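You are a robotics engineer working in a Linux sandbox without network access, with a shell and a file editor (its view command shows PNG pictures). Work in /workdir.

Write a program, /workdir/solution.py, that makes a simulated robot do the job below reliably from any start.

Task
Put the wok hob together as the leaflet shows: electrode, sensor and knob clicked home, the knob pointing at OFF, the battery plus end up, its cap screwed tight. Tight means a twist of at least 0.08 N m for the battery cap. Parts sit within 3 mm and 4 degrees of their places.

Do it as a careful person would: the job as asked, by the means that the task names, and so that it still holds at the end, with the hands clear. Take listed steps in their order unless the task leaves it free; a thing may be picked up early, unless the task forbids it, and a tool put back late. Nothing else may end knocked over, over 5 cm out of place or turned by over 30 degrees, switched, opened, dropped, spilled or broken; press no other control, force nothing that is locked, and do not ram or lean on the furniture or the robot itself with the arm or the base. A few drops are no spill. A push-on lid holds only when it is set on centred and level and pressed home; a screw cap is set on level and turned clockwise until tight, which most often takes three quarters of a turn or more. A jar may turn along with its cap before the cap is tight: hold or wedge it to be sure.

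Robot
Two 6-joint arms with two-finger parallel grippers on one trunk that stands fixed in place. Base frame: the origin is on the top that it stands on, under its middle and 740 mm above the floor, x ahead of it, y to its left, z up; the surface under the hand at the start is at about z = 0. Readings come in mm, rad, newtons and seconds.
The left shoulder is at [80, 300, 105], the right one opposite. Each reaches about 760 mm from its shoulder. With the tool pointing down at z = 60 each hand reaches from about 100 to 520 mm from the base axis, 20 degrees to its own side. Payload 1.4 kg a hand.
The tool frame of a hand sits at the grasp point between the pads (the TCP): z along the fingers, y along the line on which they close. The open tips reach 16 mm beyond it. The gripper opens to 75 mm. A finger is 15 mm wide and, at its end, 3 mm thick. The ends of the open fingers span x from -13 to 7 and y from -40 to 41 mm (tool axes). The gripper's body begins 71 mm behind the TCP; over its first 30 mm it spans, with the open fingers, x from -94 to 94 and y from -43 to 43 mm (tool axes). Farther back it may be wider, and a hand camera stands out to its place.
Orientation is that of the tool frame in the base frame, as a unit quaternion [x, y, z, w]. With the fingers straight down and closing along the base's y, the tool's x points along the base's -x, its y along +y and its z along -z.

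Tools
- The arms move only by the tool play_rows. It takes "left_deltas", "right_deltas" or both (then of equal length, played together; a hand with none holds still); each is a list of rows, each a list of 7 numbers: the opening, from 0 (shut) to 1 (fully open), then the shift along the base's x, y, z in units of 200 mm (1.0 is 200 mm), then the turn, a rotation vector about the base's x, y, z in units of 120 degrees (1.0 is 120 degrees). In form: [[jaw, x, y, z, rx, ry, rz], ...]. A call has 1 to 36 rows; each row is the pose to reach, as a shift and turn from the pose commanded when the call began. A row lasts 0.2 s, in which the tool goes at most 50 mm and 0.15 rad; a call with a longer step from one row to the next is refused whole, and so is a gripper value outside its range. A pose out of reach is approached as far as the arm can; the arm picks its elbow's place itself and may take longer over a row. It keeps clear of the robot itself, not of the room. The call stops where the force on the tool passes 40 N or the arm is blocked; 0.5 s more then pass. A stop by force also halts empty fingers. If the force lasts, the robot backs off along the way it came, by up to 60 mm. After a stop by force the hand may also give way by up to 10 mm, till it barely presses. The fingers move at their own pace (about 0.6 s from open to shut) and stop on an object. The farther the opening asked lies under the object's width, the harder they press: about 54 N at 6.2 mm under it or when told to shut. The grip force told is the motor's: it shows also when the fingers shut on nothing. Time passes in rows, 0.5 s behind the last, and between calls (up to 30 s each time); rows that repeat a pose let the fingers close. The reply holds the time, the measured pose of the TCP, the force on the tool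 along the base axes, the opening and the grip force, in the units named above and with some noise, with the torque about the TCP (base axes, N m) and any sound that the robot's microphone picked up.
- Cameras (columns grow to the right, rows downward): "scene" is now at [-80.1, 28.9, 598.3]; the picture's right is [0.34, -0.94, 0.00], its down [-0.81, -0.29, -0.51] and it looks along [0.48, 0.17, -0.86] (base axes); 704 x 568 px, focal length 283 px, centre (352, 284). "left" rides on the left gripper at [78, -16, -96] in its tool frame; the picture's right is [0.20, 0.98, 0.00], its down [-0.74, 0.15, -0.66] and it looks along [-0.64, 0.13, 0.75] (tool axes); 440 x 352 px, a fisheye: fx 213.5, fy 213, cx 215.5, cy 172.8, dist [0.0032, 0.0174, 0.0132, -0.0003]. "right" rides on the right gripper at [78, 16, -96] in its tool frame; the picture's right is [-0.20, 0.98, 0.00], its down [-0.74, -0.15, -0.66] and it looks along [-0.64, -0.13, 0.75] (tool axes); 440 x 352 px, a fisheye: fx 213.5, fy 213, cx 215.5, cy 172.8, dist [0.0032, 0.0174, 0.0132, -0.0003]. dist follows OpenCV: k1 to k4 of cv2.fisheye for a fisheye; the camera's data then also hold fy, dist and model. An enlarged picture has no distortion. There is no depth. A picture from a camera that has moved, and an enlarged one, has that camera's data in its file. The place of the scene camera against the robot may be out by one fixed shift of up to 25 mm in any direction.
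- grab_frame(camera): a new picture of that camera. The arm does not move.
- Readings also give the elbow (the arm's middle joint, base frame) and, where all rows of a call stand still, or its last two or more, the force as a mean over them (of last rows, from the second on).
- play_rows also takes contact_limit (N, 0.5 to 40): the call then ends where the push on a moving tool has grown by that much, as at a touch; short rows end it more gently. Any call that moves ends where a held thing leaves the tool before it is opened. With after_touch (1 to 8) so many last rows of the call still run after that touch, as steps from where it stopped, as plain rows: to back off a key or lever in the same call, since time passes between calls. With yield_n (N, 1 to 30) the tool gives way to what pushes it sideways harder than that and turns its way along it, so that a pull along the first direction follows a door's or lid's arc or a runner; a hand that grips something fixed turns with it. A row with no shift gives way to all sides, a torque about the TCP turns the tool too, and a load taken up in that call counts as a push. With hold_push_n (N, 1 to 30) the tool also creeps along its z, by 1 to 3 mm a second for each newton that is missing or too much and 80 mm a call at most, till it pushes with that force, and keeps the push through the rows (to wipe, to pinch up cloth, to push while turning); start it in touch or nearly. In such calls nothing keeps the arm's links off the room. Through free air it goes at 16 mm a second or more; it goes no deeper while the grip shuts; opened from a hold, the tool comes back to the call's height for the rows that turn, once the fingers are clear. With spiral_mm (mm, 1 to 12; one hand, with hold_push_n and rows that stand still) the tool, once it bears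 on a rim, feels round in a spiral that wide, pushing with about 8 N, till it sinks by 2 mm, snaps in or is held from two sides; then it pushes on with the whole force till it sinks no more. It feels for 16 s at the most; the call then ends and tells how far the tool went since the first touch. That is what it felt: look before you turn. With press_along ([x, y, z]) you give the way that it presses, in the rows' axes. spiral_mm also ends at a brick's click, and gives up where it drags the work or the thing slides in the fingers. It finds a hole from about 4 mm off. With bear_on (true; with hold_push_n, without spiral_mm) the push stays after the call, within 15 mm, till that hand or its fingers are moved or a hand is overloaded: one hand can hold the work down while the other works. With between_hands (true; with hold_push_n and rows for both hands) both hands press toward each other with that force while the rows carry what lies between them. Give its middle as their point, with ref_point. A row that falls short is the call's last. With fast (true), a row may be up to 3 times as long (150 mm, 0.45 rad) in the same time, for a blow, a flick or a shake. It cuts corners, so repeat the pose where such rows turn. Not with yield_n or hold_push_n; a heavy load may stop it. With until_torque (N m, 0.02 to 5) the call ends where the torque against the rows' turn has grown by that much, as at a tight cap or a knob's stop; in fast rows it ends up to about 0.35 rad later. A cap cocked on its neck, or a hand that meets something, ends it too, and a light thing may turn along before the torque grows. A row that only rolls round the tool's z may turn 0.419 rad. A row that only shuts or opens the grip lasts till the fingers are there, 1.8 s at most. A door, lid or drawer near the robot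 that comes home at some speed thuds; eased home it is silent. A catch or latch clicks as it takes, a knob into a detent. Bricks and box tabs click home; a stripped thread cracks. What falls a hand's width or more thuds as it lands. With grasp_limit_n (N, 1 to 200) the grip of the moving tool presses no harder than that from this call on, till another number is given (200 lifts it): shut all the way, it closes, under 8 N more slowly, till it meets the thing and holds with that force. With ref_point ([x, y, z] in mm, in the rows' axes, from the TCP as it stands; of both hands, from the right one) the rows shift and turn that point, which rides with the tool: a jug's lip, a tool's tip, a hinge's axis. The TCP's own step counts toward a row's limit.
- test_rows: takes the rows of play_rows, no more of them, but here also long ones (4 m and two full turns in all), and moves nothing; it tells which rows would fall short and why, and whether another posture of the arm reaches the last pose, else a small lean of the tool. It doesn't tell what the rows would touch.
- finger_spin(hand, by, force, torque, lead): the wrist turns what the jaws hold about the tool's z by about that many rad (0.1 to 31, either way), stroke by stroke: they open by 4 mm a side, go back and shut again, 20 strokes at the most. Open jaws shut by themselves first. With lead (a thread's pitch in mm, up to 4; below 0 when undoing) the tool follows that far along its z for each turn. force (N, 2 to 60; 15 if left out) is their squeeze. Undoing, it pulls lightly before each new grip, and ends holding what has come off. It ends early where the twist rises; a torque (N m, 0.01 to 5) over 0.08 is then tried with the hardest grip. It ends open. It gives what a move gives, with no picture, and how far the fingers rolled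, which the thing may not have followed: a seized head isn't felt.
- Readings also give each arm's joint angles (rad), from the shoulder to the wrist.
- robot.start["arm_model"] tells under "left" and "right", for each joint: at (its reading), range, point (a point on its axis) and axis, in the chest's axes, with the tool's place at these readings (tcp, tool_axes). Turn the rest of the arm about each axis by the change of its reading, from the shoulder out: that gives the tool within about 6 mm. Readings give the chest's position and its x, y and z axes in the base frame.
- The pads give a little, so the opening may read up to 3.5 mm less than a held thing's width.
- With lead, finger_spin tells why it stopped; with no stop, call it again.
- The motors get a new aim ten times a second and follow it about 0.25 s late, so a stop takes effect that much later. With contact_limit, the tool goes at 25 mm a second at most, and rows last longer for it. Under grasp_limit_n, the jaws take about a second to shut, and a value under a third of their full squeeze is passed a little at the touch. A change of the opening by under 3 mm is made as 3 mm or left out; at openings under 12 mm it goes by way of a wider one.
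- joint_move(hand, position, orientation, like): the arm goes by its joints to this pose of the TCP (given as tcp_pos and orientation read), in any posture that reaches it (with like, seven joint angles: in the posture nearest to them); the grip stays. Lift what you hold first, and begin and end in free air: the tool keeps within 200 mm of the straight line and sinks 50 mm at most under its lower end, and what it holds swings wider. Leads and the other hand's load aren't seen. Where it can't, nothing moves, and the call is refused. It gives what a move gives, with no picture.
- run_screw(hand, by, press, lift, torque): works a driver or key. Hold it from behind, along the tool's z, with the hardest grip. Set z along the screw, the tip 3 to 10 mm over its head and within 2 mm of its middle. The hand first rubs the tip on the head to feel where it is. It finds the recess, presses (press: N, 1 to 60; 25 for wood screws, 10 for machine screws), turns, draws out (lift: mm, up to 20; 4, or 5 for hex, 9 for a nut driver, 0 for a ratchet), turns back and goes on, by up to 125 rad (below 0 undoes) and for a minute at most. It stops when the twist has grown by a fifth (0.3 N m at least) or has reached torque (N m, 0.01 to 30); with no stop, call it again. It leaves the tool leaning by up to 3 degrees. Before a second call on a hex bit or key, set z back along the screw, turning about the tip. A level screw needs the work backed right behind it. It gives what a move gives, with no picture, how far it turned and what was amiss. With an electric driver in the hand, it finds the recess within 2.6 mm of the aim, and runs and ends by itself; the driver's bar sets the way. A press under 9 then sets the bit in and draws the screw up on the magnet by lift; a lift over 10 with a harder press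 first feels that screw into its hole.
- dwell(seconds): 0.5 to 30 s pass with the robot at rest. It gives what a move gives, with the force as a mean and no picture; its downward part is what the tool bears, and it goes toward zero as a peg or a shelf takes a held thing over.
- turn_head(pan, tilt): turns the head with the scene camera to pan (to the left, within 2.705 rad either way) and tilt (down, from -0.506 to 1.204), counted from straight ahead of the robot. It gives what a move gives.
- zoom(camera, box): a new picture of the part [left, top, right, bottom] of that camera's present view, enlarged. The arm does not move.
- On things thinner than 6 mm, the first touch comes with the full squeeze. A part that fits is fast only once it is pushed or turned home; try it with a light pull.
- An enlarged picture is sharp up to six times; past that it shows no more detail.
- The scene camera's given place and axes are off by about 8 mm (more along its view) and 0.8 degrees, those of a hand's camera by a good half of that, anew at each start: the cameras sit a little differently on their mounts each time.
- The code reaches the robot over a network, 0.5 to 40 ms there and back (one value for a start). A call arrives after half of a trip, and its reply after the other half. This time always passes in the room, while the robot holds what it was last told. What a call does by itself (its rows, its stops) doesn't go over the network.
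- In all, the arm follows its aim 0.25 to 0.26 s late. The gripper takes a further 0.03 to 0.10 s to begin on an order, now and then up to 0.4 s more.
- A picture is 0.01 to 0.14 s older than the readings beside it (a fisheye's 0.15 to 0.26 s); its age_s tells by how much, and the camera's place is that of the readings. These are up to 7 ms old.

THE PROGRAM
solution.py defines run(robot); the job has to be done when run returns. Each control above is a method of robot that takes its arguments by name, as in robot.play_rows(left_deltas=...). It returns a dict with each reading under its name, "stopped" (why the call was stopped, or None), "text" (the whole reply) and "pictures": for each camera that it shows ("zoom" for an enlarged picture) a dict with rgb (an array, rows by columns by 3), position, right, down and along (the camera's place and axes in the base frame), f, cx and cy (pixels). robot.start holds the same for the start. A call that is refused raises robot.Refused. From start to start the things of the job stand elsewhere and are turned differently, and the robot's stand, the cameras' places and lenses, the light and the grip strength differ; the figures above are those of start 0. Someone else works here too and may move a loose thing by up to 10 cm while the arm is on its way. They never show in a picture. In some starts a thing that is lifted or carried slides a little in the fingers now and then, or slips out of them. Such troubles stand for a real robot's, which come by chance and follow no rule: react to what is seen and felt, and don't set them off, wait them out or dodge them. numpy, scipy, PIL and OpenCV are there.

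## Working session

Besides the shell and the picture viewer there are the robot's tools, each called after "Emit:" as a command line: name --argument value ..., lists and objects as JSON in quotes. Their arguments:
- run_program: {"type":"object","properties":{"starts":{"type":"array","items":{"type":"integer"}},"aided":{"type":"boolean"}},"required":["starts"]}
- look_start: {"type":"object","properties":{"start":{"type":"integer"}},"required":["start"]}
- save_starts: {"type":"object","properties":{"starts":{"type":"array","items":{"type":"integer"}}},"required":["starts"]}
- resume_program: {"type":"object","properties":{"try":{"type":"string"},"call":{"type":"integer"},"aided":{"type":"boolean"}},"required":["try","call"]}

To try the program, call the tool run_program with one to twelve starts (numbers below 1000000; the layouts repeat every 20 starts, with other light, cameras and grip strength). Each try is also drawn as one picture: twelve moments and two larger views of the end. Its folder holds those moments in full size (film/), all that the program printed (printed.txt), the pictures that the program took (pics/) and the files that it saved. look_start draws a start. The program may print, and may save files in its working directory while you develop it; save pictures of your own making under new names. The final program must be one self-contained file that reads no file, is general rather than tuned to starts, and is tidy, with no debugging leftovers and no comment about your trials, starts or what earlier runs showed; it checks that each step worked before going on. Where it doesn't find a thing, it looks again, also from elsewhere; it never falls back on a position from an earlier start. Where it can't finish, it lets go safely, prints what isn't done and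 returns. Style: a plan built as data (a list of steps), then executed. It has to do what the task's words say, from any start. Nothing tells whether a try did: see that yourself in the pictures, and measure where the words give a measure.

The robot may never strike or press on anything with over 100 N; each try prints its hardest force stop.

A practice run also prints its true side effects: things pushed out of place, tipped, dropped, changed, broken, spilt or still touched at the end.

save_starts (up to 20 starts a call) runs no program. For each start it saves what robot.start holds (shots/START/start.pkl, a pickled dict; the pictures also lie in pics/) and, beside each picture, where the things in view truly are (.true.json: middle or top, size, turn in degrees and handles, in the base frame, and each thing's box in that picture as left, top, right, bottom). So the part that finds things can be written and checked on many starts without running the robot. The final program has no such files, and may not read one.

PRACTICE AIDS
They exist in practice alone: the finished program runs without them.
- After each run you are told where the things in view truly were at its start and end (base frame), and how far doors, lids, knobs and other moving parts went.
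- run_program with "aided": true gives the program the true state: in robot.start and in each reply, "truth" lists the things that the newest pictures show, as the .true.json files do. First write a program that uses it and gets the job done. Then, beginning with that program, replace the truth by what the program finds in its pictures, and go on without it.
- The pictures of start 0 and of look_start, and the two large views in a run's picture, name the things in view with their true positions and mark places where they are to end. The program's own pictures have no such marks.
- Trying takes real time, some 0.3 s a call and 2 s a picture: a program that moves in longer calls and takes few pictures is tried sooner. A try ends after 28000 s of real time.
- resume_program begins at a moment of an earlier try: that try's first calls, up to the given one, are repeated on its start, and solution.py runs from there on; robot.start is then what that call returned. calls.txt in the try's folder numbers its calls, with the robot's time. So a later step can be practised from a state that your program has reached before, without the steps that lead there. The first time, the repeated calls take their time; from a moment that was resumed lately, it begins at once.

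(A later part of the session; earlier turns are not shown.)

```bash
cd /workdir; cat src/e_cell.py
```

```text
# ---------------------------------------------------------------- the work cell: moving about and looking

class Link:
    """Passes calls to the robot and keeps its latest readings."""

    def __init__(self, robot):
        self.robot, self.reading, self.heard = robot, robot.start, ''

    def call(self, name, **arguments):
        try:
            reply = getattr(self.robot, name)(**arguments)
        except self.robot.Refused as refusal:
            raise Trouble(f'{name} was refused: {refusal}') from None
        if 'left_tcp_pos' in reply:
            self.reading = reply
        self.heard += ' '.join(line for line in reply['text'].splitlines() if 'heard' in line)
        return reply


PARKED = np.array([-0.25, -0.6, 1.75, 0.6, np.pi / 2, 0])
POSTURE_NOISE = np.diag(np.repeat([0.35, 0.08 * DEG], 3) ** 2)


class Cell:
    """The two arms, the three cameras and what stands between them."""

    def __init__(self, robot):
        self.link = Link(robot)
        self.arms = {hand: Arm(self.link, hand, robot.start) for hand in ('left', 'right')}
        self.lenses = {name: View(picture, name) for name, picture in robot.start['pictures'].items()}
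        self.parts = {part.name: part for part in make_parts()}
        self.wood = {name: np.zeros((0, 3)) for name in self.lenses}
        self.hob = WORLD
        self.setbacks = []      # tool poses at which something went wrong

    def other(self, arm):
        return next(a for a in self.arms.values() if a is not arm)

    def fixtures(self):
        return [(BOARD, WORLD), (HOB, self.hob)]

    def pieces(self, but=()):
        return [(p.solids, p.T) for p in self.parts.values() if p.T is not None and p not in but]

    def things(self, but=()):
        return self.fixtures() + self.pieces(but)

    def feet(self):
        """What the robot stands on: the arms' plates and the foot of the head's mast."""
        return [([box((-38, 38), (-102, 102), (0, 20), 'black', pose(p=arm.foot)), tube(0, 62, 0, 20, 'black', (20, 0))],
                 arm.base()) for arm in self.arms.values()]

    @property
    def middle_line(self):
        return self.arms['left'].base()[1, 3]

    # ------------------------------------------------------------ free moves

    def room(self, arm, q, points, things=None, enough=30.0, opening=FULL_OPENING, other=None):
        """The free room at the postures q: from the arm and points of its hand to the things, and to the robot itself."""
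        frames = arm.frames(q)
        balls, hand = arm.balls(frames), place(frames[6], points)
        things = things or self.things([arm.load]) + [(KEEP_CLEAR, WORLD)]
        outer, radii = balls[:, 3:], arm.radii[3:]
        to_things = np.minimum(np.minimum(distance(things, hand, enough), hand[..., 2]).min(1),
                               (np.minimum(distance(things, outer, enough + 50), outer[..., 2]) - radii).min(1))
        other, posture = self.other(arm), other
        theirs = other.frames(other.q if posture is None else posture)
        mast = apply(arm.base(), np.linspace((20, 0, 20), (-120, 0, 560), 12))
        fixed = np.vstack([other.balls(theirs), mast, apply(theirs[6], other.hand_points(other.opening, False)[::4])])
        sizes = np.r_[other.radii, [50] * len(mast), [15] * (len(fixed) - len(mast) - len(other.radii))] + 12

        def apart(a, a_size, b, b_size):
            square = (a * a).sum(-1)[..., :, None] + (b * b).sum(-1)[..., None, :] - 2 * a @ np.swapaxes(b, -1, -2)
            return (np.sqrt(np.abs(square)) - np.reshape(a_size, (-1, 1)) - b_size).min((-1, -2))

        points = arm.hand_points(opening, False)
        padding = np.where(points[:, 0] < 10, np.clip(8 - points[:, 2] / 5, 0, 24), 4)
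        to_robot = [apart(place(frames[6], points), 0, fixed, sizes), apart(outer, radii, fixed, sizes)]
        for frames in (frames, arm.chain(q)):
            balls = arm.balls(frames)
            to_robot += [apart(place(frames[6], points), padding, balls[:, :9], arm.radii[:9]),
                         apart(place(frames[6], points), 0, balls[:, 9:13], arm.radii[9:13]),
                         apart(balls[:, 15:], arm.radii[15:] + 20, balls[:, :7], arm.radii[:7])]
        return to_things, np.min(to_robot, 0)

    def route(self, arm, goal, opening):
        """Corners of a clear way to the joint angles goal, or None."""
        start, points = arm.q, arm.hand_points(opening, False)
        if arm.load is not None:
            points = np.vstack([points, apply(arm.load.in_hand, arm.load.points)])

        def room(q):
            return np.minimum(*self.room(arm, q, points, opening=opening))

        ends = np.array([start, goal])
        end_room, end_places = room(ends), place(arm.frames(ends)[6], points[::20])

        def clear(a, b):
            q = np.linspace(a, b, int(np.abs(b - a) @ [550, 550, 450, 250, 200, 130] / 25) + 2)
            away = norm(place(arm.frames(q)[6], points[::20])[:, None] - end_places, axis=-1).min(-1)
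            return (room(q) > np.minimum(22, (end_room - 3 + 0.15 * away).min(1))).all()

        if clear(start, goal):
            return [goal]

        def raised(q):
            T = arm.frames(q)[6]
            outward = np.cross(unit((T[:3, 3] - apply(arm.base(), arm.foot)) * [1, 1, 0]), Z)
            found = [arm.joints(moved(T, Z * up, outward * lean * DEG))
                     for up, lean in ((40, 0), (40, 10), (90, 0), (90, 20), (160, 10), (160, 35))]
            return [[]] + [[r] for r in found if arm.slack(r) > 0.02 and clear(q, r)]

        def length(way):
            return sum(np.abs(b - a) @ [1.3, 1.3, 1.1, 1, 1, 0.8] for a, b in zip(way, way[1:]))

        pairs = list(itertools.product(raised(start), raised(goal)))
        half = (start + goal) / 2
        middles = [[np.array([half[0], lift, elbow, 1.0, np.pi / 2, half[5]])]
                   for lift, elbow in ((0.0, 1.4), (-0.4, 1.8), (-0.2, 1.3))]
        middles += [[np.array([q[0], -0.2, 1.4, 1.0, np.pi / 2, q[5]]) for q in ends]]
        for group in ([[]], middles):
            for way in sorted(([start, *a, *m, *b, goal] for a, b in pairs for m in group), key=length)[:50]:
                if all(clear(a, b) for a, b in zip(way, way[1:])):
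                    return way[1:]
        return None

    def travel(self, arm, goal, opening=None):
        """Takes the arm through free air to the joint angles goal."""
        way = self.route(arm, goal, max(arm.opening, opening or 0))
        if way is None:
            raise Trouble(f'the {arm.hand} arm has no clear way')
        if opening is not None:
            arm.jaw = opening
        arm.trim, arm.bias = np.eye(4), np.zeros(6)
        arm.follow([q + arm.give(q) for q in way], pace=1.0 if arm.load is None else 0.8, rest=2)

    def park(self, arm):
        for _ in range(3):
            if np.abs(arm.q - PARKED).max() < 0.1:
                return
            if self.route(arm, PARKED, arm.opening):
                break
            arm.steer(raised(arm.tool, 25))
        self.travel(arm, PARKED)

    # ------------------------------------------------------------ pictures

    def camera_pose(self, camera):
        return self.lenses[camera].T if camera == 'scene' else self.arms[camera].tool @ self.arms[camera].mount()

    def camera_doubt(self, camera):
        if camera == 'scene':
            return POSTURE_NOISE / 4
        arm = self.arms[camera]
        J = arm.camera_slopes(arm.q)[1]
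        return 4 * (J @ arm.spread @ J.T + POSTURE_NOISE)

    def look(self, camera, points=None, margin=0.0):
        """A picture, enlarged around the points and margin mm more if any are given. None if they are out of view."""
        lens = self.lenses[camera]
        lens.T = self.camera_pose(camera)
        if points is None:
            picture = self.link.call('grab_frame', camera=camera)['pictures'][camera]
        else:
            points = np.reshape(points, (-1, 3))
            pixels = lens.pixels(points)
            if not lens.shows(pixels).any():
                return None
            low, high = np.maximum(pixels.min(0), 0), np.minimum(pixels.max(0), lens.size)
            shape = lens.size / lens.size[0] if camera == 'scene' else np.ones(2)
            extra = 2 * margin * lens.focal[0] / norm(points.mean(0) - lens.T[:3, 3])
            widest = lens.size[0] if camera == 'scene' else 250
            size = shape * np.clip(((high - low + extra) / shape).max(), lens.size[0] / 6, widest)
            low = np.clip((low + high - size) / 2, 0, lens.size - size)
            picture = self.link.call('zoom', camera=camera, box=np.r_[low, low + size].tolist())['pictures']['zoom']
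        view = View(picture, camera)
        view.T = lens.T
        view.robot = [thing for arm in self.arms.values() for thing in arm.bulk()]
        return view

    def sample_wood(self, views):
        """Notes the colour of the board, against which a camera's other colours are judged."""
        for view in views:
            pixels = grid((0, 0), view.size, (30, 30)).reshape(-1, 2)
            on_board = cast(self.fixtures() + view.robot, view.T[:3, 3], view.rays(pixels))[1] == 0
            colours = sample(view.smooth, pixels[None])[0][on_board & view.shows(pixels)]
            self.wood[view.camera] = np.vstack([self.wood[view.camera], colours])

    def landmarks(self, views, T, solids=HOB + BOARD):
        """Sights of the hob for views of one camera whose pose is T, nudged by the first six unknowns."""
        def blockers(view):
            return lambda x: [(s, inv(T @ nudge(x)) @ P) for s, P in view.robot + self.pieces()]

        return [Sight(view, solids, lambda x: inv(T @ nudge(x)), blockers(view)) for view in views]

    def find_camera(self, views, doubt):
        """Fits the pose of a camera to the hob in its views, searching as widely as the doubt asks."""
        T, wide = views[0].T, views[0]
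        start = np.zeros(6)
        off = np.sqrt(np.trace(doubt[3:, 3:]) + np.trace(doubt[:3, :3]) / norm(T[:3, 3] - 72 * Z) ** 2)
        if off * wide.focal[0] > 4:
            tries = []
            for roll in (0, -3 * DEG, 3 * DEG) if off > 2 * DEG else (0,):
                sight, = self.landmarks([wide], T @ pose(rot(Z * roll)))
                trace = Trace(wide, HOB, sight.place(start), sight.blockers(start))
                if len(trace.at) < 30:
                    continue
                middle = trace.at.mean(0)
                for shift in trace.slides(min(2.5 * off, 0.25) * wide.focal[0], 2):
                    turn = T[:3, :3].T @ swing(wide.rays(middle + shift), wide.rays(middle)) + Z * roll
                    tries.append(fit_edges(self.landmarks([wide], T), doubt, np.r_[0, 0, 0, turn], (14, 8, 4)))
            if tries:
                start = max(tries, key=lambda fit: fit.share).x
        return fit_edges(self.landmarks(views, T), doubt, start, (8, 4, 3))

    def take_bearings(self, arm, views):
        """Learns the arm's errors from views of the hob that its camera has just taken."""
        q, doubt = arm.q, self.camera_doubt(arm.hand)
        fit = self.find_camera(views, doubt)
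        note('bearings', arm.hand, fit.share, fit.counts, fit.x[:3], fit.x[3:] / DEG)  # dev
        if fit.share < 0.6 or sum(fit.counts) < 80:
            return False
        known = np.linalg.inv(fit.spread)
        alone = np.linalg.inv(known - 0.999 * np.linalg.inv(doubt))
        arm.fixes.append((q, views[0].T @ nudge(alone @ known @ fit.x), np.linalg.inv(alone + POSTURE_NOISE)))
        arm.learn()
        for view in views:
            view.T = view.T @ nudge(fit.x)
        self.sample_wood(views)
        return True

    # ------------------------------------------------------------ getting to know the place

    def raise_arms(self):
        """Lifts both hands from where they start and swings them out of the head camera's view."""
        for arm in self.arms.values():
            up = arm.ideal_joints(moved(arm.aim, (-10, 0, 150), -32 * DEG * Y))
            arm.follow([up, PARKED])

    def find_hob(self):
        """Finds the hob with the head camera, which fixes the world frame and that camera's true pose in it."""
        for pan in (0.15, 0.6, -0.35):
            self.link.call('turn_head', pan=pan, tilt=1.0)
            view = self.lenses['scene'] = View(self.link.call('grab_frame', camera='scene')['pictures']['scene'], 'scene')
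            view.robot, tries = [], []
            doubt = np.diag(np.repeat([25, 1.5 * DEG], 3) ** 2)
            for y, yaw in itertools.product(range(-150, 400, 130), (0, -8 * DEG, 8 * DEG)):
                hob = pose(rot(Z * yaw), (370, y, 0))
                trace = Trace(view, HOB, inv(view.told) @ hob, spacing=3)
                if len(trace.at) > 50:
                    at = view.pixels(apply(hob, 72 * Z)) + trace.slides(0.11 * view.focal[0])[0]
                    hob[:2, 3] = view.on_level(at, 72)[:2]
                    T = inv(hob) @ view.told
                    fit = fit_edges(self.landmarks([view], T, HOB), doubt, reaches=(10, 6, 3, 3))
                    tries.append((fit.share, T @ nudge(fit.x)))
            for _, view.T in sorted(tries, key=lambda t: -t[0])[:3]:
                views = [self.look('scene', HOB[0].corners, 15)]
                if views[0] is None:
                    continue
                views[0].robot = []
                fit = self.find_camera(views, doubt / 9)
                note('hob', fit.share, [round(t[0], 2) for t in tries])  # dev
                if fit.share < 0.75:
                    continue
                view.T = views[0].T = view.T @ nudge(fit.x)
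                stand = view.T @ inv(view.told)
                R = rot(Z * heading(stand[:3, 0]))
                for arm in self.arms.values():
                    arm.stand = pose(R, (view.T[:3, 3] - R @ view.told[:3, 3]) * [1, 1, 0])
                views += [self.look('scene', [(x, y, 0) for x in (-170, 170) for y in ys])
                          for ys in ((100, 420), (-420, -100))]
                fit = fit_edges(self.landmarks([v for v in views if v], view.T), doubt / 25, reaches=(6, 4, 3))
                view.T = view.T @ nudge(fit.x)
                self.sample_wood(v for v in views if v)
                note('scene', np.array(fit.shares), fit.x[:3], fit.x[3:] / DEG, inv(arm.stand)[:3, 3])  # dev
                return
        raise Trouble('the hob is not in sight')

    def viewpoints(self, arm, target, distances, heights, lowest):
        """Joint angles at which the hand's camera sees the target above its fingertips, with the hand in free air."""
        poses = []
        for far, height, side, roll in itertools.product(distances, heights, range(0, 360, 20), range(0, 360, 30)):
            R = rot(Z * side * DEG) @ rot(Y * (90 + height) * DEG) @ rot(Z * roll * DEG)
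            poses.append(pose(R @ rot(-20 * DEG * X), target - far * R[:, 2]))
        q = arm.joints(np.array(poses) @ inv(arm.mount()))
        q = q[arm.slack(q) > 0.1]
        frames, points = arm.frames(q), arm.hand_points(FULL_OPENING, False)
        free = np.minimum(*self.room(arm, q, points, enough=45)) > 40
        return q[free & (place(frames[6], points)[..., 2].min(1) > lowest) & (frames[6][:, 2, 2] < -0.3)]

    def calibrate(self, arm):
        """Shows the hob to the hand's camera from the postures that tell most about the arm's errors."""
        options = self.viewpoints(arm, np.array([0, 0, 72.0]), (230, 290, 360), (30, 45, 60, 75), 150)
        noise = 4 * POSTURE_NOISE
        for _ in range(12):
            poses, J = arm.camera_slopes(options)
            gain = np.linalg.slogdet(J @ arm.spread @ np.swapaxes(J, 1, 2) + noise)[1]
            if not arm.fixes:
                gain = poses[:, 2, 3] / 30
            best = np.argmax(gain - 0.8 * norm(options - arm.q, axis=1))
            q, options = options[best], np.delete(options, best, 0)
            if self.route(arm, q, FULL_OPENING) is None:
                continue
            self.travel(arm, q)
            views = [self.look(arm.hand), self.look(arm.hand, HOB[0].corners)]
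            self.take_bearings(arm, [v for v in views if v])
            if len(arm.fixes) >= 7:
                note('errors', arm.errors[:3], arm.errors[3:18] / DEG, arm.errors[18:21], arm.errors[21:] / DEG)  # dev
                return
        raise Trouble(f'the {arm.hand} camera does not make out the hob')
```

```bash
cd /workdir; cat src/f_parts.py src/g_look.py src/g_search.py
```

```text
# ---------------------------------------------------------------- the parts and the ways to hold them

PAD = np.array([-0.5, 0, 10.0])     # the middle of a fingertip's pad in the tool's frame
ANY_PITCH = np.arange(-180, 180, 7.5)
STEEP_PITCH = np.arange(-7.5, 40, 7.5)


@dataclass
class Grip:
    """Where the pads may take a part: on a band of its height, width apart, with their middle at one of the spots."""
    width: float
    band: tuple
    spots: list
    pitches: object = field(default_factory=lambda: ANY_PITCH)
    frames: tuple = (WORLD,)
    spare: float = 12.0
    cost: float = 0.0

    def holds(self):
        """The tool's poses in the part's frame, each with a cost that grows as the line of contact gets shorter."""
        for spot, pitch, back in itertools.product(self.spots, self.pitches, (0, 1.2, 2.4, 3.6)):
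            T = pose(rot(Y * (180 - pitch) * DEG), spot) @ pose(p=-PAD - Z * back)
            line = apply(inv(T), [(spot[0], spot[1], z) for z in np.arange(*self.band, 0.25)])
            sides = FINGER[0].planes[(np.abs(FINGER[0].planes[:, 1]) < 0.1) & (FINGER[0].planes[:, 2] > -0.9)]
            contact = 0.25 * np.clip(-(line @ sides[:, :3].T + sides[:, 3]).max(1) / 3, 0, 1).sum()
            if contact > 2.5:
                for frame in self.frames:
                    yield frame @ T, self, self.cost + 8 / contact


def turns(count, first=0.0):
    return [pose(rot(Z * (first + 2 * np.pi * i / count))) for i in range(count)]


def by_ends(length):
    """The grip of a lying pin by its two ends, good for pulling it out of a tight spot."""
    return Grip(length, (-3, 3), [(0, 0, 0)], np.arange(-30, 31, 15), (pose(rot(X * 90 * DEG), Z * length / 2),
                                                                     pose(rot(X * -90 * DEG), Z * length / 2)), cost=1.5)


@dataclass(eq=False)
class Part:
    name: str
    solids: list
    grips: list
    rests: tuple = (0, 90, 180)     # the tilts, in degrees, at which it may be put down
    symmetry: int = 24              # in how many turns about its axis it looks alike; 24 stands for round
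    weight: float = 0.3
    T: object = None
    last_seen: object = None
    in_hand: object = None
    seated: bool = False
    fast: bool = False              # clicked home or screwed tight

    def __post_init__(self):
        corners = np.vstack([s.skin(4) for s in self.solids])
        self.height, self.radius = corners[:, 2].max(), norm(corners[:, :2], axis=1).max()
        self.middle, self.reach = Z * self.height / 2, np.hypot(self.radius, self.height / 2)
        self.points = skin(self.solids, max(4, self.reach / 6))
        self.hull = corners[ConvexHull(corners).vertices]
        self.spins = np.array(turns(self.symmetry))
        self.regular_holds = [hold for grip in self.grips for hold in grip.holds()]
        self.set_holds()

    def set_holds(self, more=()):
        poses, self.hold_grips, costs = zip(*self.regular_holds, *more)
        self.holds, self.hold_costs = np.array(poses), np.array(costs)

    @property
    def round(self):
        return self.symmetry == 24

    @property
    def centre(self):
        return apply(self.T, self.middle)

    def lose(self):
        self.last_seen, self.T, self.seated = self.centre, None, False

    def resting(self, spot, tilt, yaw):
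        """Its pose when it rests with its middle over the spot."""
        T = pose(rot(Z * yaw) @ rot(Y * tilt), spot) @ pose(p=-self.middle)
        return moved(T, Z * (spot[2] - apply(T, self.hull)[:, 2].min()))

    def attitudes(self):
        """The ways in which it may be found lying, in groups from likely to unlikely."""
        def tilted(*tilts):
            return [T @ pose(rot(Y * tilt * DEG)) for tilt in tilts for T in turns(1 if tilt % 180 == 0 else 16)]

        if self.height > 3 * self.radius:
            return tilted(0, 90, 180), tilted(68, 112, 45, 135)
        return tilted(0), tilted(12, 28, 90, 180), tilted(50, 150)

    def tidy(self, T):
        """The same pose, with a round part's meaningless turn set so that its y axis lies level."""
        if not self.round:
            return T
        return pose(rot(Z * heading(T[:3, 2])) @ rot(Y * np.arccos(np.clip(T[2, 2], -1, 1))), T[:3, 3])


def make_parts():
    def wall(radius, height):
        return [(0, radius, height), (0, -radius, height)]

    return [Part('electrode', ELECTRODE, [Grip(12.4, (9, 25), [(0, 0, 17.5), (0, 0, 19)]), by_ends(35)], (90,)),
            Part('sensor', SENSOR, [Grip(13, (9, 22), [(0, 0, 16.5), (0, 0, 18)]), by_ends(37)], (90,)),
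            Part('burner head', BURNER_HEAD, [Grip(32, (24, 39.5), [(0, 0, 33)], np.arange(-45, 61, 7.5))], (0,),
                 weight=1.7),
            Part('flame ring', FLAME_RING, [Grip(13.8, (0, 13.5), wall(41.2, 11.5), STEEP_PITCH, spare=9)], (0,),
                 weight=1.8),
            Part('ring cover', RING_COVER, [Grip(20.8, (6.6, 13.8), wall(39.6, 11), STEEP_PITCH, spare=9)], (0,),
                 weight=1.5),
            Part('crown', CROWN, [Grip(38, (10, 21.4), [(0, 0, 15.5)])]),
            Part('crown cover', CROWN_COVER, [Grip(42, (7, 14), [(0, 0, 10.5)])]),
            Part('collar', COLLAR, [Grip(47.4, (0.5, 8.3), [(0, 0, 7), (0, 0, 2)])]),
            Part('battery', BATTERY, [Grip(14, (0, 49), [(0, 0, 45), (0, 0, 48)]), by_ends(50.5)], (0, 90)),
            Part('knob', KNOB, [Grip(38, (0, 12), [(0, 0, 8)], frames=turns(24))], symmetry=1),
            Part('battery cap', CAP, [Grip(30, (0, 23.5), [(0, 0, 14)])]),
            Part('wok stand', WOK_STAND, [Grip(6.3, (62, 73.5), [(50, 0, 64), (-50, 0, 64)], np.arange(-15, 61, 7.5),
                                               turns(1, 45 * DEG), 14)], (0,), 4, weight=4.0)]


# ---------------------------------------------------------------- measuring parts

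@dataclass
class Finding:
    """Where a part is, how well the pictures bear that out, and the cameras' poses that go with it."""
    T: np.ndarray
    share: float
    cameras: dict


def measure(cell, part, views, T, doubt, reach=3.0):
    """Fits a part, about T give or take doubt (mm, degrees), together with the cameras, to the views."""
    names = sorted({view.camera for view in views})
    prior = block_diag(np.diag((np.array(doubt) * np.repeat([1, DEG], 3)) ** 2), *map(cell.camera_doubt, names))
    about = pose(p=apply(T, part.middle))
    fixed = cell.things([p for p in cell.parts.values() if p is part or not p.seated])
    loose = cell.pieces([p for p in cell.parts.values() if p is part or p.seated])

    def at(x):
        return about @ nudge(x) @ inv(about) @ T

    def eye(view, x):
        return view.T @ nudge(x[6 + 6 * names.index(view.camera):])

    def sight(view, solids, where, weight):
        def blockers(x):
            C = inv(eye(view, x))
            return [(s, C @ P) for s, P in fixed + loose + [(part.solids, at(x))] if s is not solids] + [
                (s, inv(view.T) @ P) for s, P in view.robot]

        return Sight(view, solids, lambda x: inv(eye(view, x)) @ where(x), blockers, weight,
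                     view.focal[0] / norm(about[:3, 3] - view.T[:3, 3]))

    sights = [sight(view, part.solids, at, 1.0) for view in views]
    sights += [sight(view, solids, lambda x, P=P: P, 0.5) for view in views for solids, P in fixed]
    fit = fit_edges(sights, prior, reaches=np.geomspace(reach, 0.3, 3 + int(np.log2(reach))))
    counts = fit.counts[:len(views)]
    found = Finding(at(fit.x), np.dot(fit.shares[:len(views)], counts) / (sum(counts) + 8),
                    {view.camera: eye(view, fit.x) for view in views})
    note('measure', part.name, [v.id for v in views], found.share, np.array(fit.shares[:len(views)]), counts, 'x', fit.x[:3], fit.x[3:6] / DEG, 'cam', fit.x[6:9], 'hob', np.array(fit.shares[len(views)+1::len(fixed)]))  # dev
    for v in views:  # dev
        if found.share > _LOG['views'][v.id].get('share', -1): _LOG['views'][v.id].update(share=found.share, fitT=found.cameras[v.camera], fit=(part.name, found.T))  # dev
    return found


SURE_SHARE, LEAST_SHARE = 0.72, 0.5


def observe(cell, arm, part, guesses, doubt, also=()):
    """Measures a part with the hand's and the head's camera, beginning with each guess till one fits; None if none does.

    The pictures take in the points also. The arm is told how far its camera turned out to be from where it was read."""
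    points = np.vstack([apply(guesses[0], part.hull), *also])
    views = [view for view in (cell.look(arm.hand, points, 8), cell.look('scene', points, 15)) if view]

    def starts():
        yield from guesses
        for T, view in itertools.product(guesses, views):
            C, middle = inv(view.T), apply(T, part.middle)
            trace = Trace(view, part.solids, C @ T, [(s, C @ P) for s, P in view.robot + cell.things([part])])
            far = norm(middle - view.T[:3, 3])
            for shift in trace.slides(9 * view.focal[0] / far) if len(trace.at) > 30 else ():
                shift = view.T[:3, 3] + far * view.rays(view.pixels(middle) + shift) - middle
                if norm(shift) > 0.7:
                    yield moved(T, shift)

    best = Finding(None, 0.0, {})
    for T in starts() if views else ():
        best = max(best, measure(cell, part, views, T, doubt), key=lambda found: found.share)
        if best.share > SURE_SHARE:
            break
    if best.share < LEAST_SHARE:
        return None
    if arm.hand in best.cameras:
        arm.trim = best.cameras[arm.hand] @ inv(cell.camera_pose(arm.hand)) @ arm.trim
    return best.T


def confirmed(cell, part):
    """Whether a close look of the head camera shows the part where it is thought to be."""
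    view = cell.look('scene', apply(part.T, part.hull), 15)
    return view is None or measure(cell, part, [view], part.T, (0.7, 0.7, 0.3, 1, 1, 1.5), 2).share > LEAST_SHARE


# ---------------------------------------------------------------- searching for parts

# Ranges of lightness, redness and blueness, as logarithms against the colour of the board's wood.
PAINTS = {'black': ((-3, -0.1), (-0.23, -0.08), (0.24, 0.45)), 'white': ((-0.1, 1.2), (-0.24, -0.12), (0.21, 0.38)),
          'brass': ((-0.8, 0.9), (-0.13, 0.2), (-0.65, -0.24)), 'copper': ((-0.9, 0.5), (0.15, 0.5), (-0.62, -0.06)),
          'green': ((-1, 0.3), (-0.95, -0.35), (-0.3, 0.1)), 'red': ((-1.3, -0.2), (0.55, 1.1), (0.08, 0.34)),
          'steel': ((-0.35, 0.5), (-0.2, -0.1), (0.175, 0.27))}
CLEAR_FIT, FAIR_FIT = 0.8, 0.6
WORK_AREA = np.array([(-330.0, -480), (210, 520)])


def likeness(rgb, wood, paint):
    """How much colours look like a paint, from 0 to 1."""
    r, g, b = np.moveaxis(np.log((rgb + 8) / np.float32(wood + 8)), -1, 0)
    result = 1
    for value, (low, high), soft in zip((g, r - g, b - g - 0.1 * np.minimum(g, 0)), PAINTS[paint], (0.2, 0.06, 0.04)):
        result = result * np.clip(1 + np.minimum(value - low, high - value) / soft, 0, 1)
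    return result


class Survey:
    """A plan view of some of the work area, in which parts are looked for by their colours and shapes."""

    def __init__(self, cell, camera, around=None, radius=0, tile=200):
        low, high = WORK_AREA if around is None else np.clip([around[:2] - radius, around[:2] + radius], *WORK_AREA)
        high = np.maximum(high, low + 40)
        middles = grid(low, high, np.ceil((high - low) / tile).astype(int)).reshape(-1, 2)
        views = [cell.look(camera, (*middle, 12), 0.62 * tile) for middle in middles]
        views = [view for view in views if view] or [cell.look(camera, apply(cell.camera_pose(camera), 100 * Z), 100)]
        self.view = view = stitch(views, low, high)
        self.cell, self.robot, wood = cell, views[0].robot, np.median(cell.wood[camera], 0)
        self.eye, self.small = view.T[:3, 3], view.shrunk(2)
        self.grain = grain(self.small)
        self.paints = {paint: likeness(self.small, wood, paint) * self.small.any(2) for paint in PAINTS}
        self.rays = view.rays(grid((0, 0), view.size, view.size // 4))
        x, y, _ = np.moveaxis(view.on_level(grid((0, 0), view.size, view.size // 4), 12), -1, 0)
        on_case = cast([(HOB[:1], cell.hob)], self.eye, self.rays.reshape(-1, 3))[1].reshape(x.shape) == 0
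        self.unexplained = np.float32(on_case | (x < 160))
        self.explain(self.robot + cell.feet() + [(HOB[2:], cell.hob)] + cell.pieces())

    def explain(self, things):
        which = cast(things, self.eye, self.rays.reshape(-1, 3))[1].reshape(self.unexplained.shape)
        self.unexplained *= cv2.erode(np.float32(which < 0), np.ones((3, 3)))

    def spots(self, part):
        """Pixels at which there is a patch of the part's colour and size, the likeliest first."""
        paint, n = part.solids[0].paint, int(part.reach / 2) + 5
        rays = unit(np.insert(grid((-2 * n - 1,) * 2, (2 * n + 1,) * 2, (2 * n + 1,) * 2), 2, -2000, axis=2))
        own = [i for i, solid in enumerate(part.solids) if solid.paint == paint]
        shadow = np.mean([np.isin(cast([(part.solids, T @ spin @ pose(p=-part.middle))], 2000 * Z, rays.reshape(-1, 3))[1], own)
                          for T in part.attitudes()[0] for spin in turns(1 if part.round else 7)], 0).reshape(rays.shape[:2])
        kernel = np.float32(shadow / shadow.sum() - (shadow == 0) / (shadow == 0).sum())
        patches = cv2.resize(self.paints[paint], self.unexplained.shape[::-1], interpolation=cv2.INTER_AREA)
        score = cv2.filter2D(patches * self.unexplained, -1, kernel, borderType=cv2.BORDER_CONSTANT)
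        return [4 * p + 2 for p in peaks(score, int(4 + part.reach / 3))[:int(2 + 110 / part.reach)] if score[p[1], p[0]] > 0.15]

    def overlap(self, part, T, blockers, reach):
        """How well the part's colours cover those in the picture, for each shift up to reach, and how much of it shows."""
        corners = self.view.pixels(apply(T, part.hull))
        pixels = grid(corners.min(0) - 16, corners.max(0) + 16, [int(26 + part.reach / 4)] * 2).reshape(-1, 2)
        rays = self.view.rays(pixels)
        depth, which = cast([(part.solids, T)], self.eye, rays)
        shows = (depth < cast(blockers, self.eye, rays)[0]) & self.view.shows(pixels)
        paints = np.array([s.paint for s in part.solids])[which]
        around = (which < 0) & (sample(self.unexplained, pixels[None] / 4)[0] > 0.5)
        right, area = np.zeros((2, 2 * reach + 1, 2 * reach + 1))
        for paint in sorted({s.paint for s in part.solids}):
            own, main = shows & (paints == paint), paint == part.solids[0].paint
            right += shifted_sums(self.paints[paint], pixels[own] / 2, np.full(own.sum(), 2 - main), reach)
            area += own.sum() * (2 - main)
            if main or paint == 'copper':
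                area += shifted_sums(self.paints[paint], pixels[around] / 2, np.full(around.sum(), 0.7), reach)
        return right / np.maximum(area, 1), shows.sum() / max((which >= 0).sum(), 1)

    def trace(self, part, T, blockers):
        C = inv(self.view.T)
        return Trace(self.view, part.solids, C @ T, [(s, C @ P) for s, P in blockers])

    def slide(self, part, T, blockers, reach):
        """The best match, and the pose with it, as a part at T is shifted by up to reach mm."""
        score = self.overlap(part, T, blockers, reach)[0]
        score *= 0.3 + np.maximum(self.trace(part, T, blockers).agreement(self.grain, 2, reach), 0)
        centre = apply(T, part.middle)
        there = self.view.on_level(self.view.pixels(centre) + 2 * (peaks(score, 1)[0] - reach), centre[2])
        return score.max(), moved(T, there - centre)

    def grounded(self, part, T):
        """The pose along the line of sight at which the part rests on what is under it."""
        centre = apply(T, part.middle)
        way = unit(self.eye - centre)
        shifts = np.outer(np.arange(-40, 60, 0.5), way)
        points = apply(T, np.vstack([part.points, part.hull])) + shifts[:, None]
        room = np.minimum(distance(self.cell.things([part]) + [(UNDER_BOARD, WORLD)], points, 3), points[..., 2]).min(1)
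        free = (room[:-1] > -0.2) | ((room[:-1] > -2) & (room[1:] < room[:-1] + 0.03))
        return moved(T, shifts[free.argmax()]) if free.any() else T

    def refine(self, part, T, blockers, sunk=False):
        """How well the part fits the picture near T, from 0 to 1, and its pose there."""
        C = inv(self.view.T)
        lean = 1 if abs(T[2, 2]) > 0.999 else 3 if abs(T[2, 2]) < 0.01 else 12
        for reaches in ((8, 5), (4, 3)):
            about = pose(p=apply(T, part.middle))
            sight = Sight(self.view, part.solids, lambda x: C @ about @ nudge(x) @ inv(about) @ T,
                          lambda x: [(s, C @ P) for s, P in blockers])
            fit = fit_edges([sight], np.r_[[1 if sunk else 5] * 2, 0.3, lean * DEG, lean * DEG, 12 * DEG], reaches=reaches)
            T = self.view.T @ sight.place(fit.x)
            T = T if sunk else self.grounded(part, T)
        colour, seen = self.overlap(part, T, blockers, 0)
        trace = self.trace(part, T, blockers)
        borne = trace.support(C @ T) - 0.5
        edges = 0.5 + borne @ np.where(trace.outline, 1, 0.5) / max(trace.outline.sum(), 20)
        return edges * min(1, colour.item() + 0.15) * np.clip(3 * seen - 0.8, 0, 1) - 0.003 * lean, T

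    def identify(self, part, pixel, attitudes):
        """The best fit of a part, in one of the attitudes, around a pixel."""
        ray, blockers = self.view.rays(pixel), self.cell.things([part])
        ground = self.eye[2] + ray[2] * min(cast(blockers, self.eye, ray[None])[0][0], -self.eye[2] / ray[2])
        blockers = [([s], P) for solids, P in blockers + self.robot for s in solids
                    if norm(np.cross(apply(P, s.centre) - self.eye, ray)) < s.reach + part.reach + 15]
        tries = []
        for T in attitudes:
            height = ground - apply(T, part.hull - part.middle)[:, 2].min()
            T = moved(T, self.view.on_level(pixel, height)) @ pose(p=-part.middle)
            tries.append(self.slide(part, T, blockers, int(7 + part.reach / 5)))
        fits = [self.refine(part, pose(p=hole), blockers, sunk=True) for hole in HOLDER_HOLES
                if part.radius < 8 and norm(self.view.pixels(hole + part.middle) - pixel) < 30]
        for _, T in sorted((t for t in tries if t[0] > 0.22), key=first, reverse=True)[:3]:
            if not part.round:
                T = max((self.slide(part, T @ spin, blockers, 4) for spin in turns(20 * part.symmetry)[:20]), key=first)[1]
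            if abs(T[2, 2]) < 0.9:
                T = max((self.slide(part, moved(T, turn=Z * yaw * DEG), blockers, 4) for yaw in (-8, 0, 8)), key=first)[1]
            fits.append(self.refine(part, T, blockers))
        return max(fits, key=first, default=(0.0, None))

    def find(self, parts, least):
        """Gives a pose to each of the parts that the view shows; the clearest cases are settled first."""
        best = {part: (0.0, None) for part in parts}

        def accept(part, enough):
            quality, T = best[part]
            if quality > 0 and np.mean(distance(self.cell.pieces(), apply(T, part.points), 5) < 2) > 0.5:
                best[part] = 0.0, None
            elif quality > enough:
                part.T = part.tidy(T)
                self.explain([(part.solids, T)])
                note('found', part.name, group, quality, part.centre, np.arccos(T[2, 2]) / DEG, 'true', _true(part.name))  # dev

        for group in range(3):
            for part in sorted((p for p in parts if p.T is None), key=lambda p: -p.reach):
                for attitudes, pixel in itertools.product(part.attitudes()[group:group + 1], self.spots(part)):
                    if best[part][0] <= CLEAR_FIT:
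                        best[part] = max(best[part], self.identify(part, pixel, attitudes), key=first)
                accept(part, CLEAR_FIT)
        for part in sorted((p for p in parts if p.T is None), key=lambda p: -best[p][0]):
            accept(part, least)

    def misses(self, part):
        """Whether the place where the part was is in plain view and the part isn't there."""
        colour, seen = self.overlap(part, part.T, self.cell.things([part]) + self.robot, 2)
        return seen > 0.9 and colour.max() < 0.45


def lookouts(cell, near):
    """Brings the hands' cameras over the work area, first where the head camera doesn't see, and surveys from there."""
    points = np.insert(grid((-300, -410), (150, 450), (18, 34)).reshape(-1, 2), 2, 14, axis=1)
    eye, parked = cell.lenses['scene'].T[:3, 3], [thing for arm in cell.arms.values() for thing in arm.bulk()]
    points = points[distance(cell.things() + parked + cell.feet(), points + 20 * Z, 20) > 12]
    hidden = cast(cell.things() + parked, eye, unit(points - eye))[0] < norm(points - eye, axis=1)
    urge = (hidden * np.where(points[:, 0] < -130, 1, 0.3) + 0.01) * (1 + 5 * sum(norm(points - p, axis=1) < 130 for p in near))
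    close = norm(points[:, None] - points, axis=2) < 85
    while urge.any():
        group = close[np.argmax(close @ urge)]
        target, urge[group] = np.average(points[group], 0, urge[group]), 0
        for arm in sorted(cell.arms.values(), key=lambda a: norm(apply(a.base(), a.foot) - target)):
            cell.park(cell.other(arm))
            options = cell.viewpoints(arm, target, (240, 290), (55, 70, 85), 110)
            eyes = (arm.frames(options)[6] @ arm.mount())[:, :3, 3]
            costs = norm(options - arm.q, axis=1) / 10 - unit(eyes - target)[:, 2]
            q = next((q for q in options[np.argsort(costs)[:3]] if cell.route(arm, q, arm.opening)), None)
            if q is not None:
                cell.travel(arm, q)
                yield Survey(cell, arm.hand, target, 125, 125)
                break


def search(cell, parts, patience=99):
    """Looks for parts: near where they were, then everywhere with the arms away, then from so many lookouts."""
    near = [part.last_seen for part in parts if part.last_seen is not None]

    def surveys():
        for spot in near:
            yield Survey(cell, 'scene', spot, 190)
        for arm in cell.arms.values():
            cell.park(arm)
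        yield Survey(cell, 'scene')
        yield from itertools.islice(lookouts(cell, near), patience)

    for number, survey in enumerate(surveys()):
        survey.find(parts, FAIR_FIT if number >= len(near) else CLEAR_FIT)
        if all(part.T is not None for part in parts):
            return


def locate_hob(cell, widely):
    """How well the head camera makes out the hob, and the hob's pose."""
    view = cell.look('scene', apply(cell.hob, HOB[0].corners), 110 if widely else 15)
    C, middle, guesses, found = inv(view.T), apply(cell.hob, 72 * Z), [cell.hob], []
    blockers = [(s, C @ P) for s, P in view.robot + cell.pieces()]
    for yaw in range(-30, 31, 6) if widely else ():
        T = moved(cell.hob, turn=Z * yaw * DEG)
        shift, = Trace(view, HOB, C @ T).slides(120 * view.focal[0] / norm(middle - view.T[:3, 3]))
        guesses.append(moved(T, view.on_level(view.pixels(middle) + shift, 72) - middle))
    for T in guesses:
        sight = Sight(view, HOB, lambda x: C @ T @ nudge(x), lambda x: blockers)
        fit = fit_edges([sight], (10, 10, 0.001, 1e-6, 1e-6, 0.1), reaches=(10, 5, 3))
        found.append((fit.share * min(1, sum(fit.counts) / 80), T @ nudge(fit.x)))
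    return max(found, key=first)


def follow_hob(cell):
    """Makes sure that the hob stands where it stood, or else gives it and its seated parts their new poses."""
    def shifted(T):
        return norm(apply(T, HOB[0].corners) - apply(cell.hob, HOB[0].corners), axis=1).max() > 1.5

    share, T = locate_hob(cell, False)
    note('HOB', share, gap(WORLD, T) * [1, 1, 1, 57, 57, 57])  # dev
    if share < 0.6 or shifted(T):
        for arm in cell.arms.values():
            cell.park(arm)
        share, T = locate_hob(cell, True)
        note('HOB WIDE', share, gap(WORLD, T) * [1, 1, 1, 57, 57, 57])  # dev
        if share > 0.6 and shifted(T):
            before, cell.hob = cell.hob, T
            cell.hob = locate_hob(cell, False)[1]
            for part in (p for p in cell.parts.values() if p.seated):
                part.T = cell.hob @ inv(before) @ part.T


def review(cell):
    """Makes sure that the parts are still where they were seen, and finds those that aren't."""
    follow_hob(cell)
    survey = Survey(cell, 'scene', tile=540)
    gone = [p for p in cell.parts.values()
            if p.T is not None and survey.misses(p) and not (p.seated and confirmed(cell, p))]
    for part in gone:
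        note('GONE', part.name, part.centre, _true(part.name))  # dev
        part.lose()
    if gone:
        search(cell, gone, 3)
```

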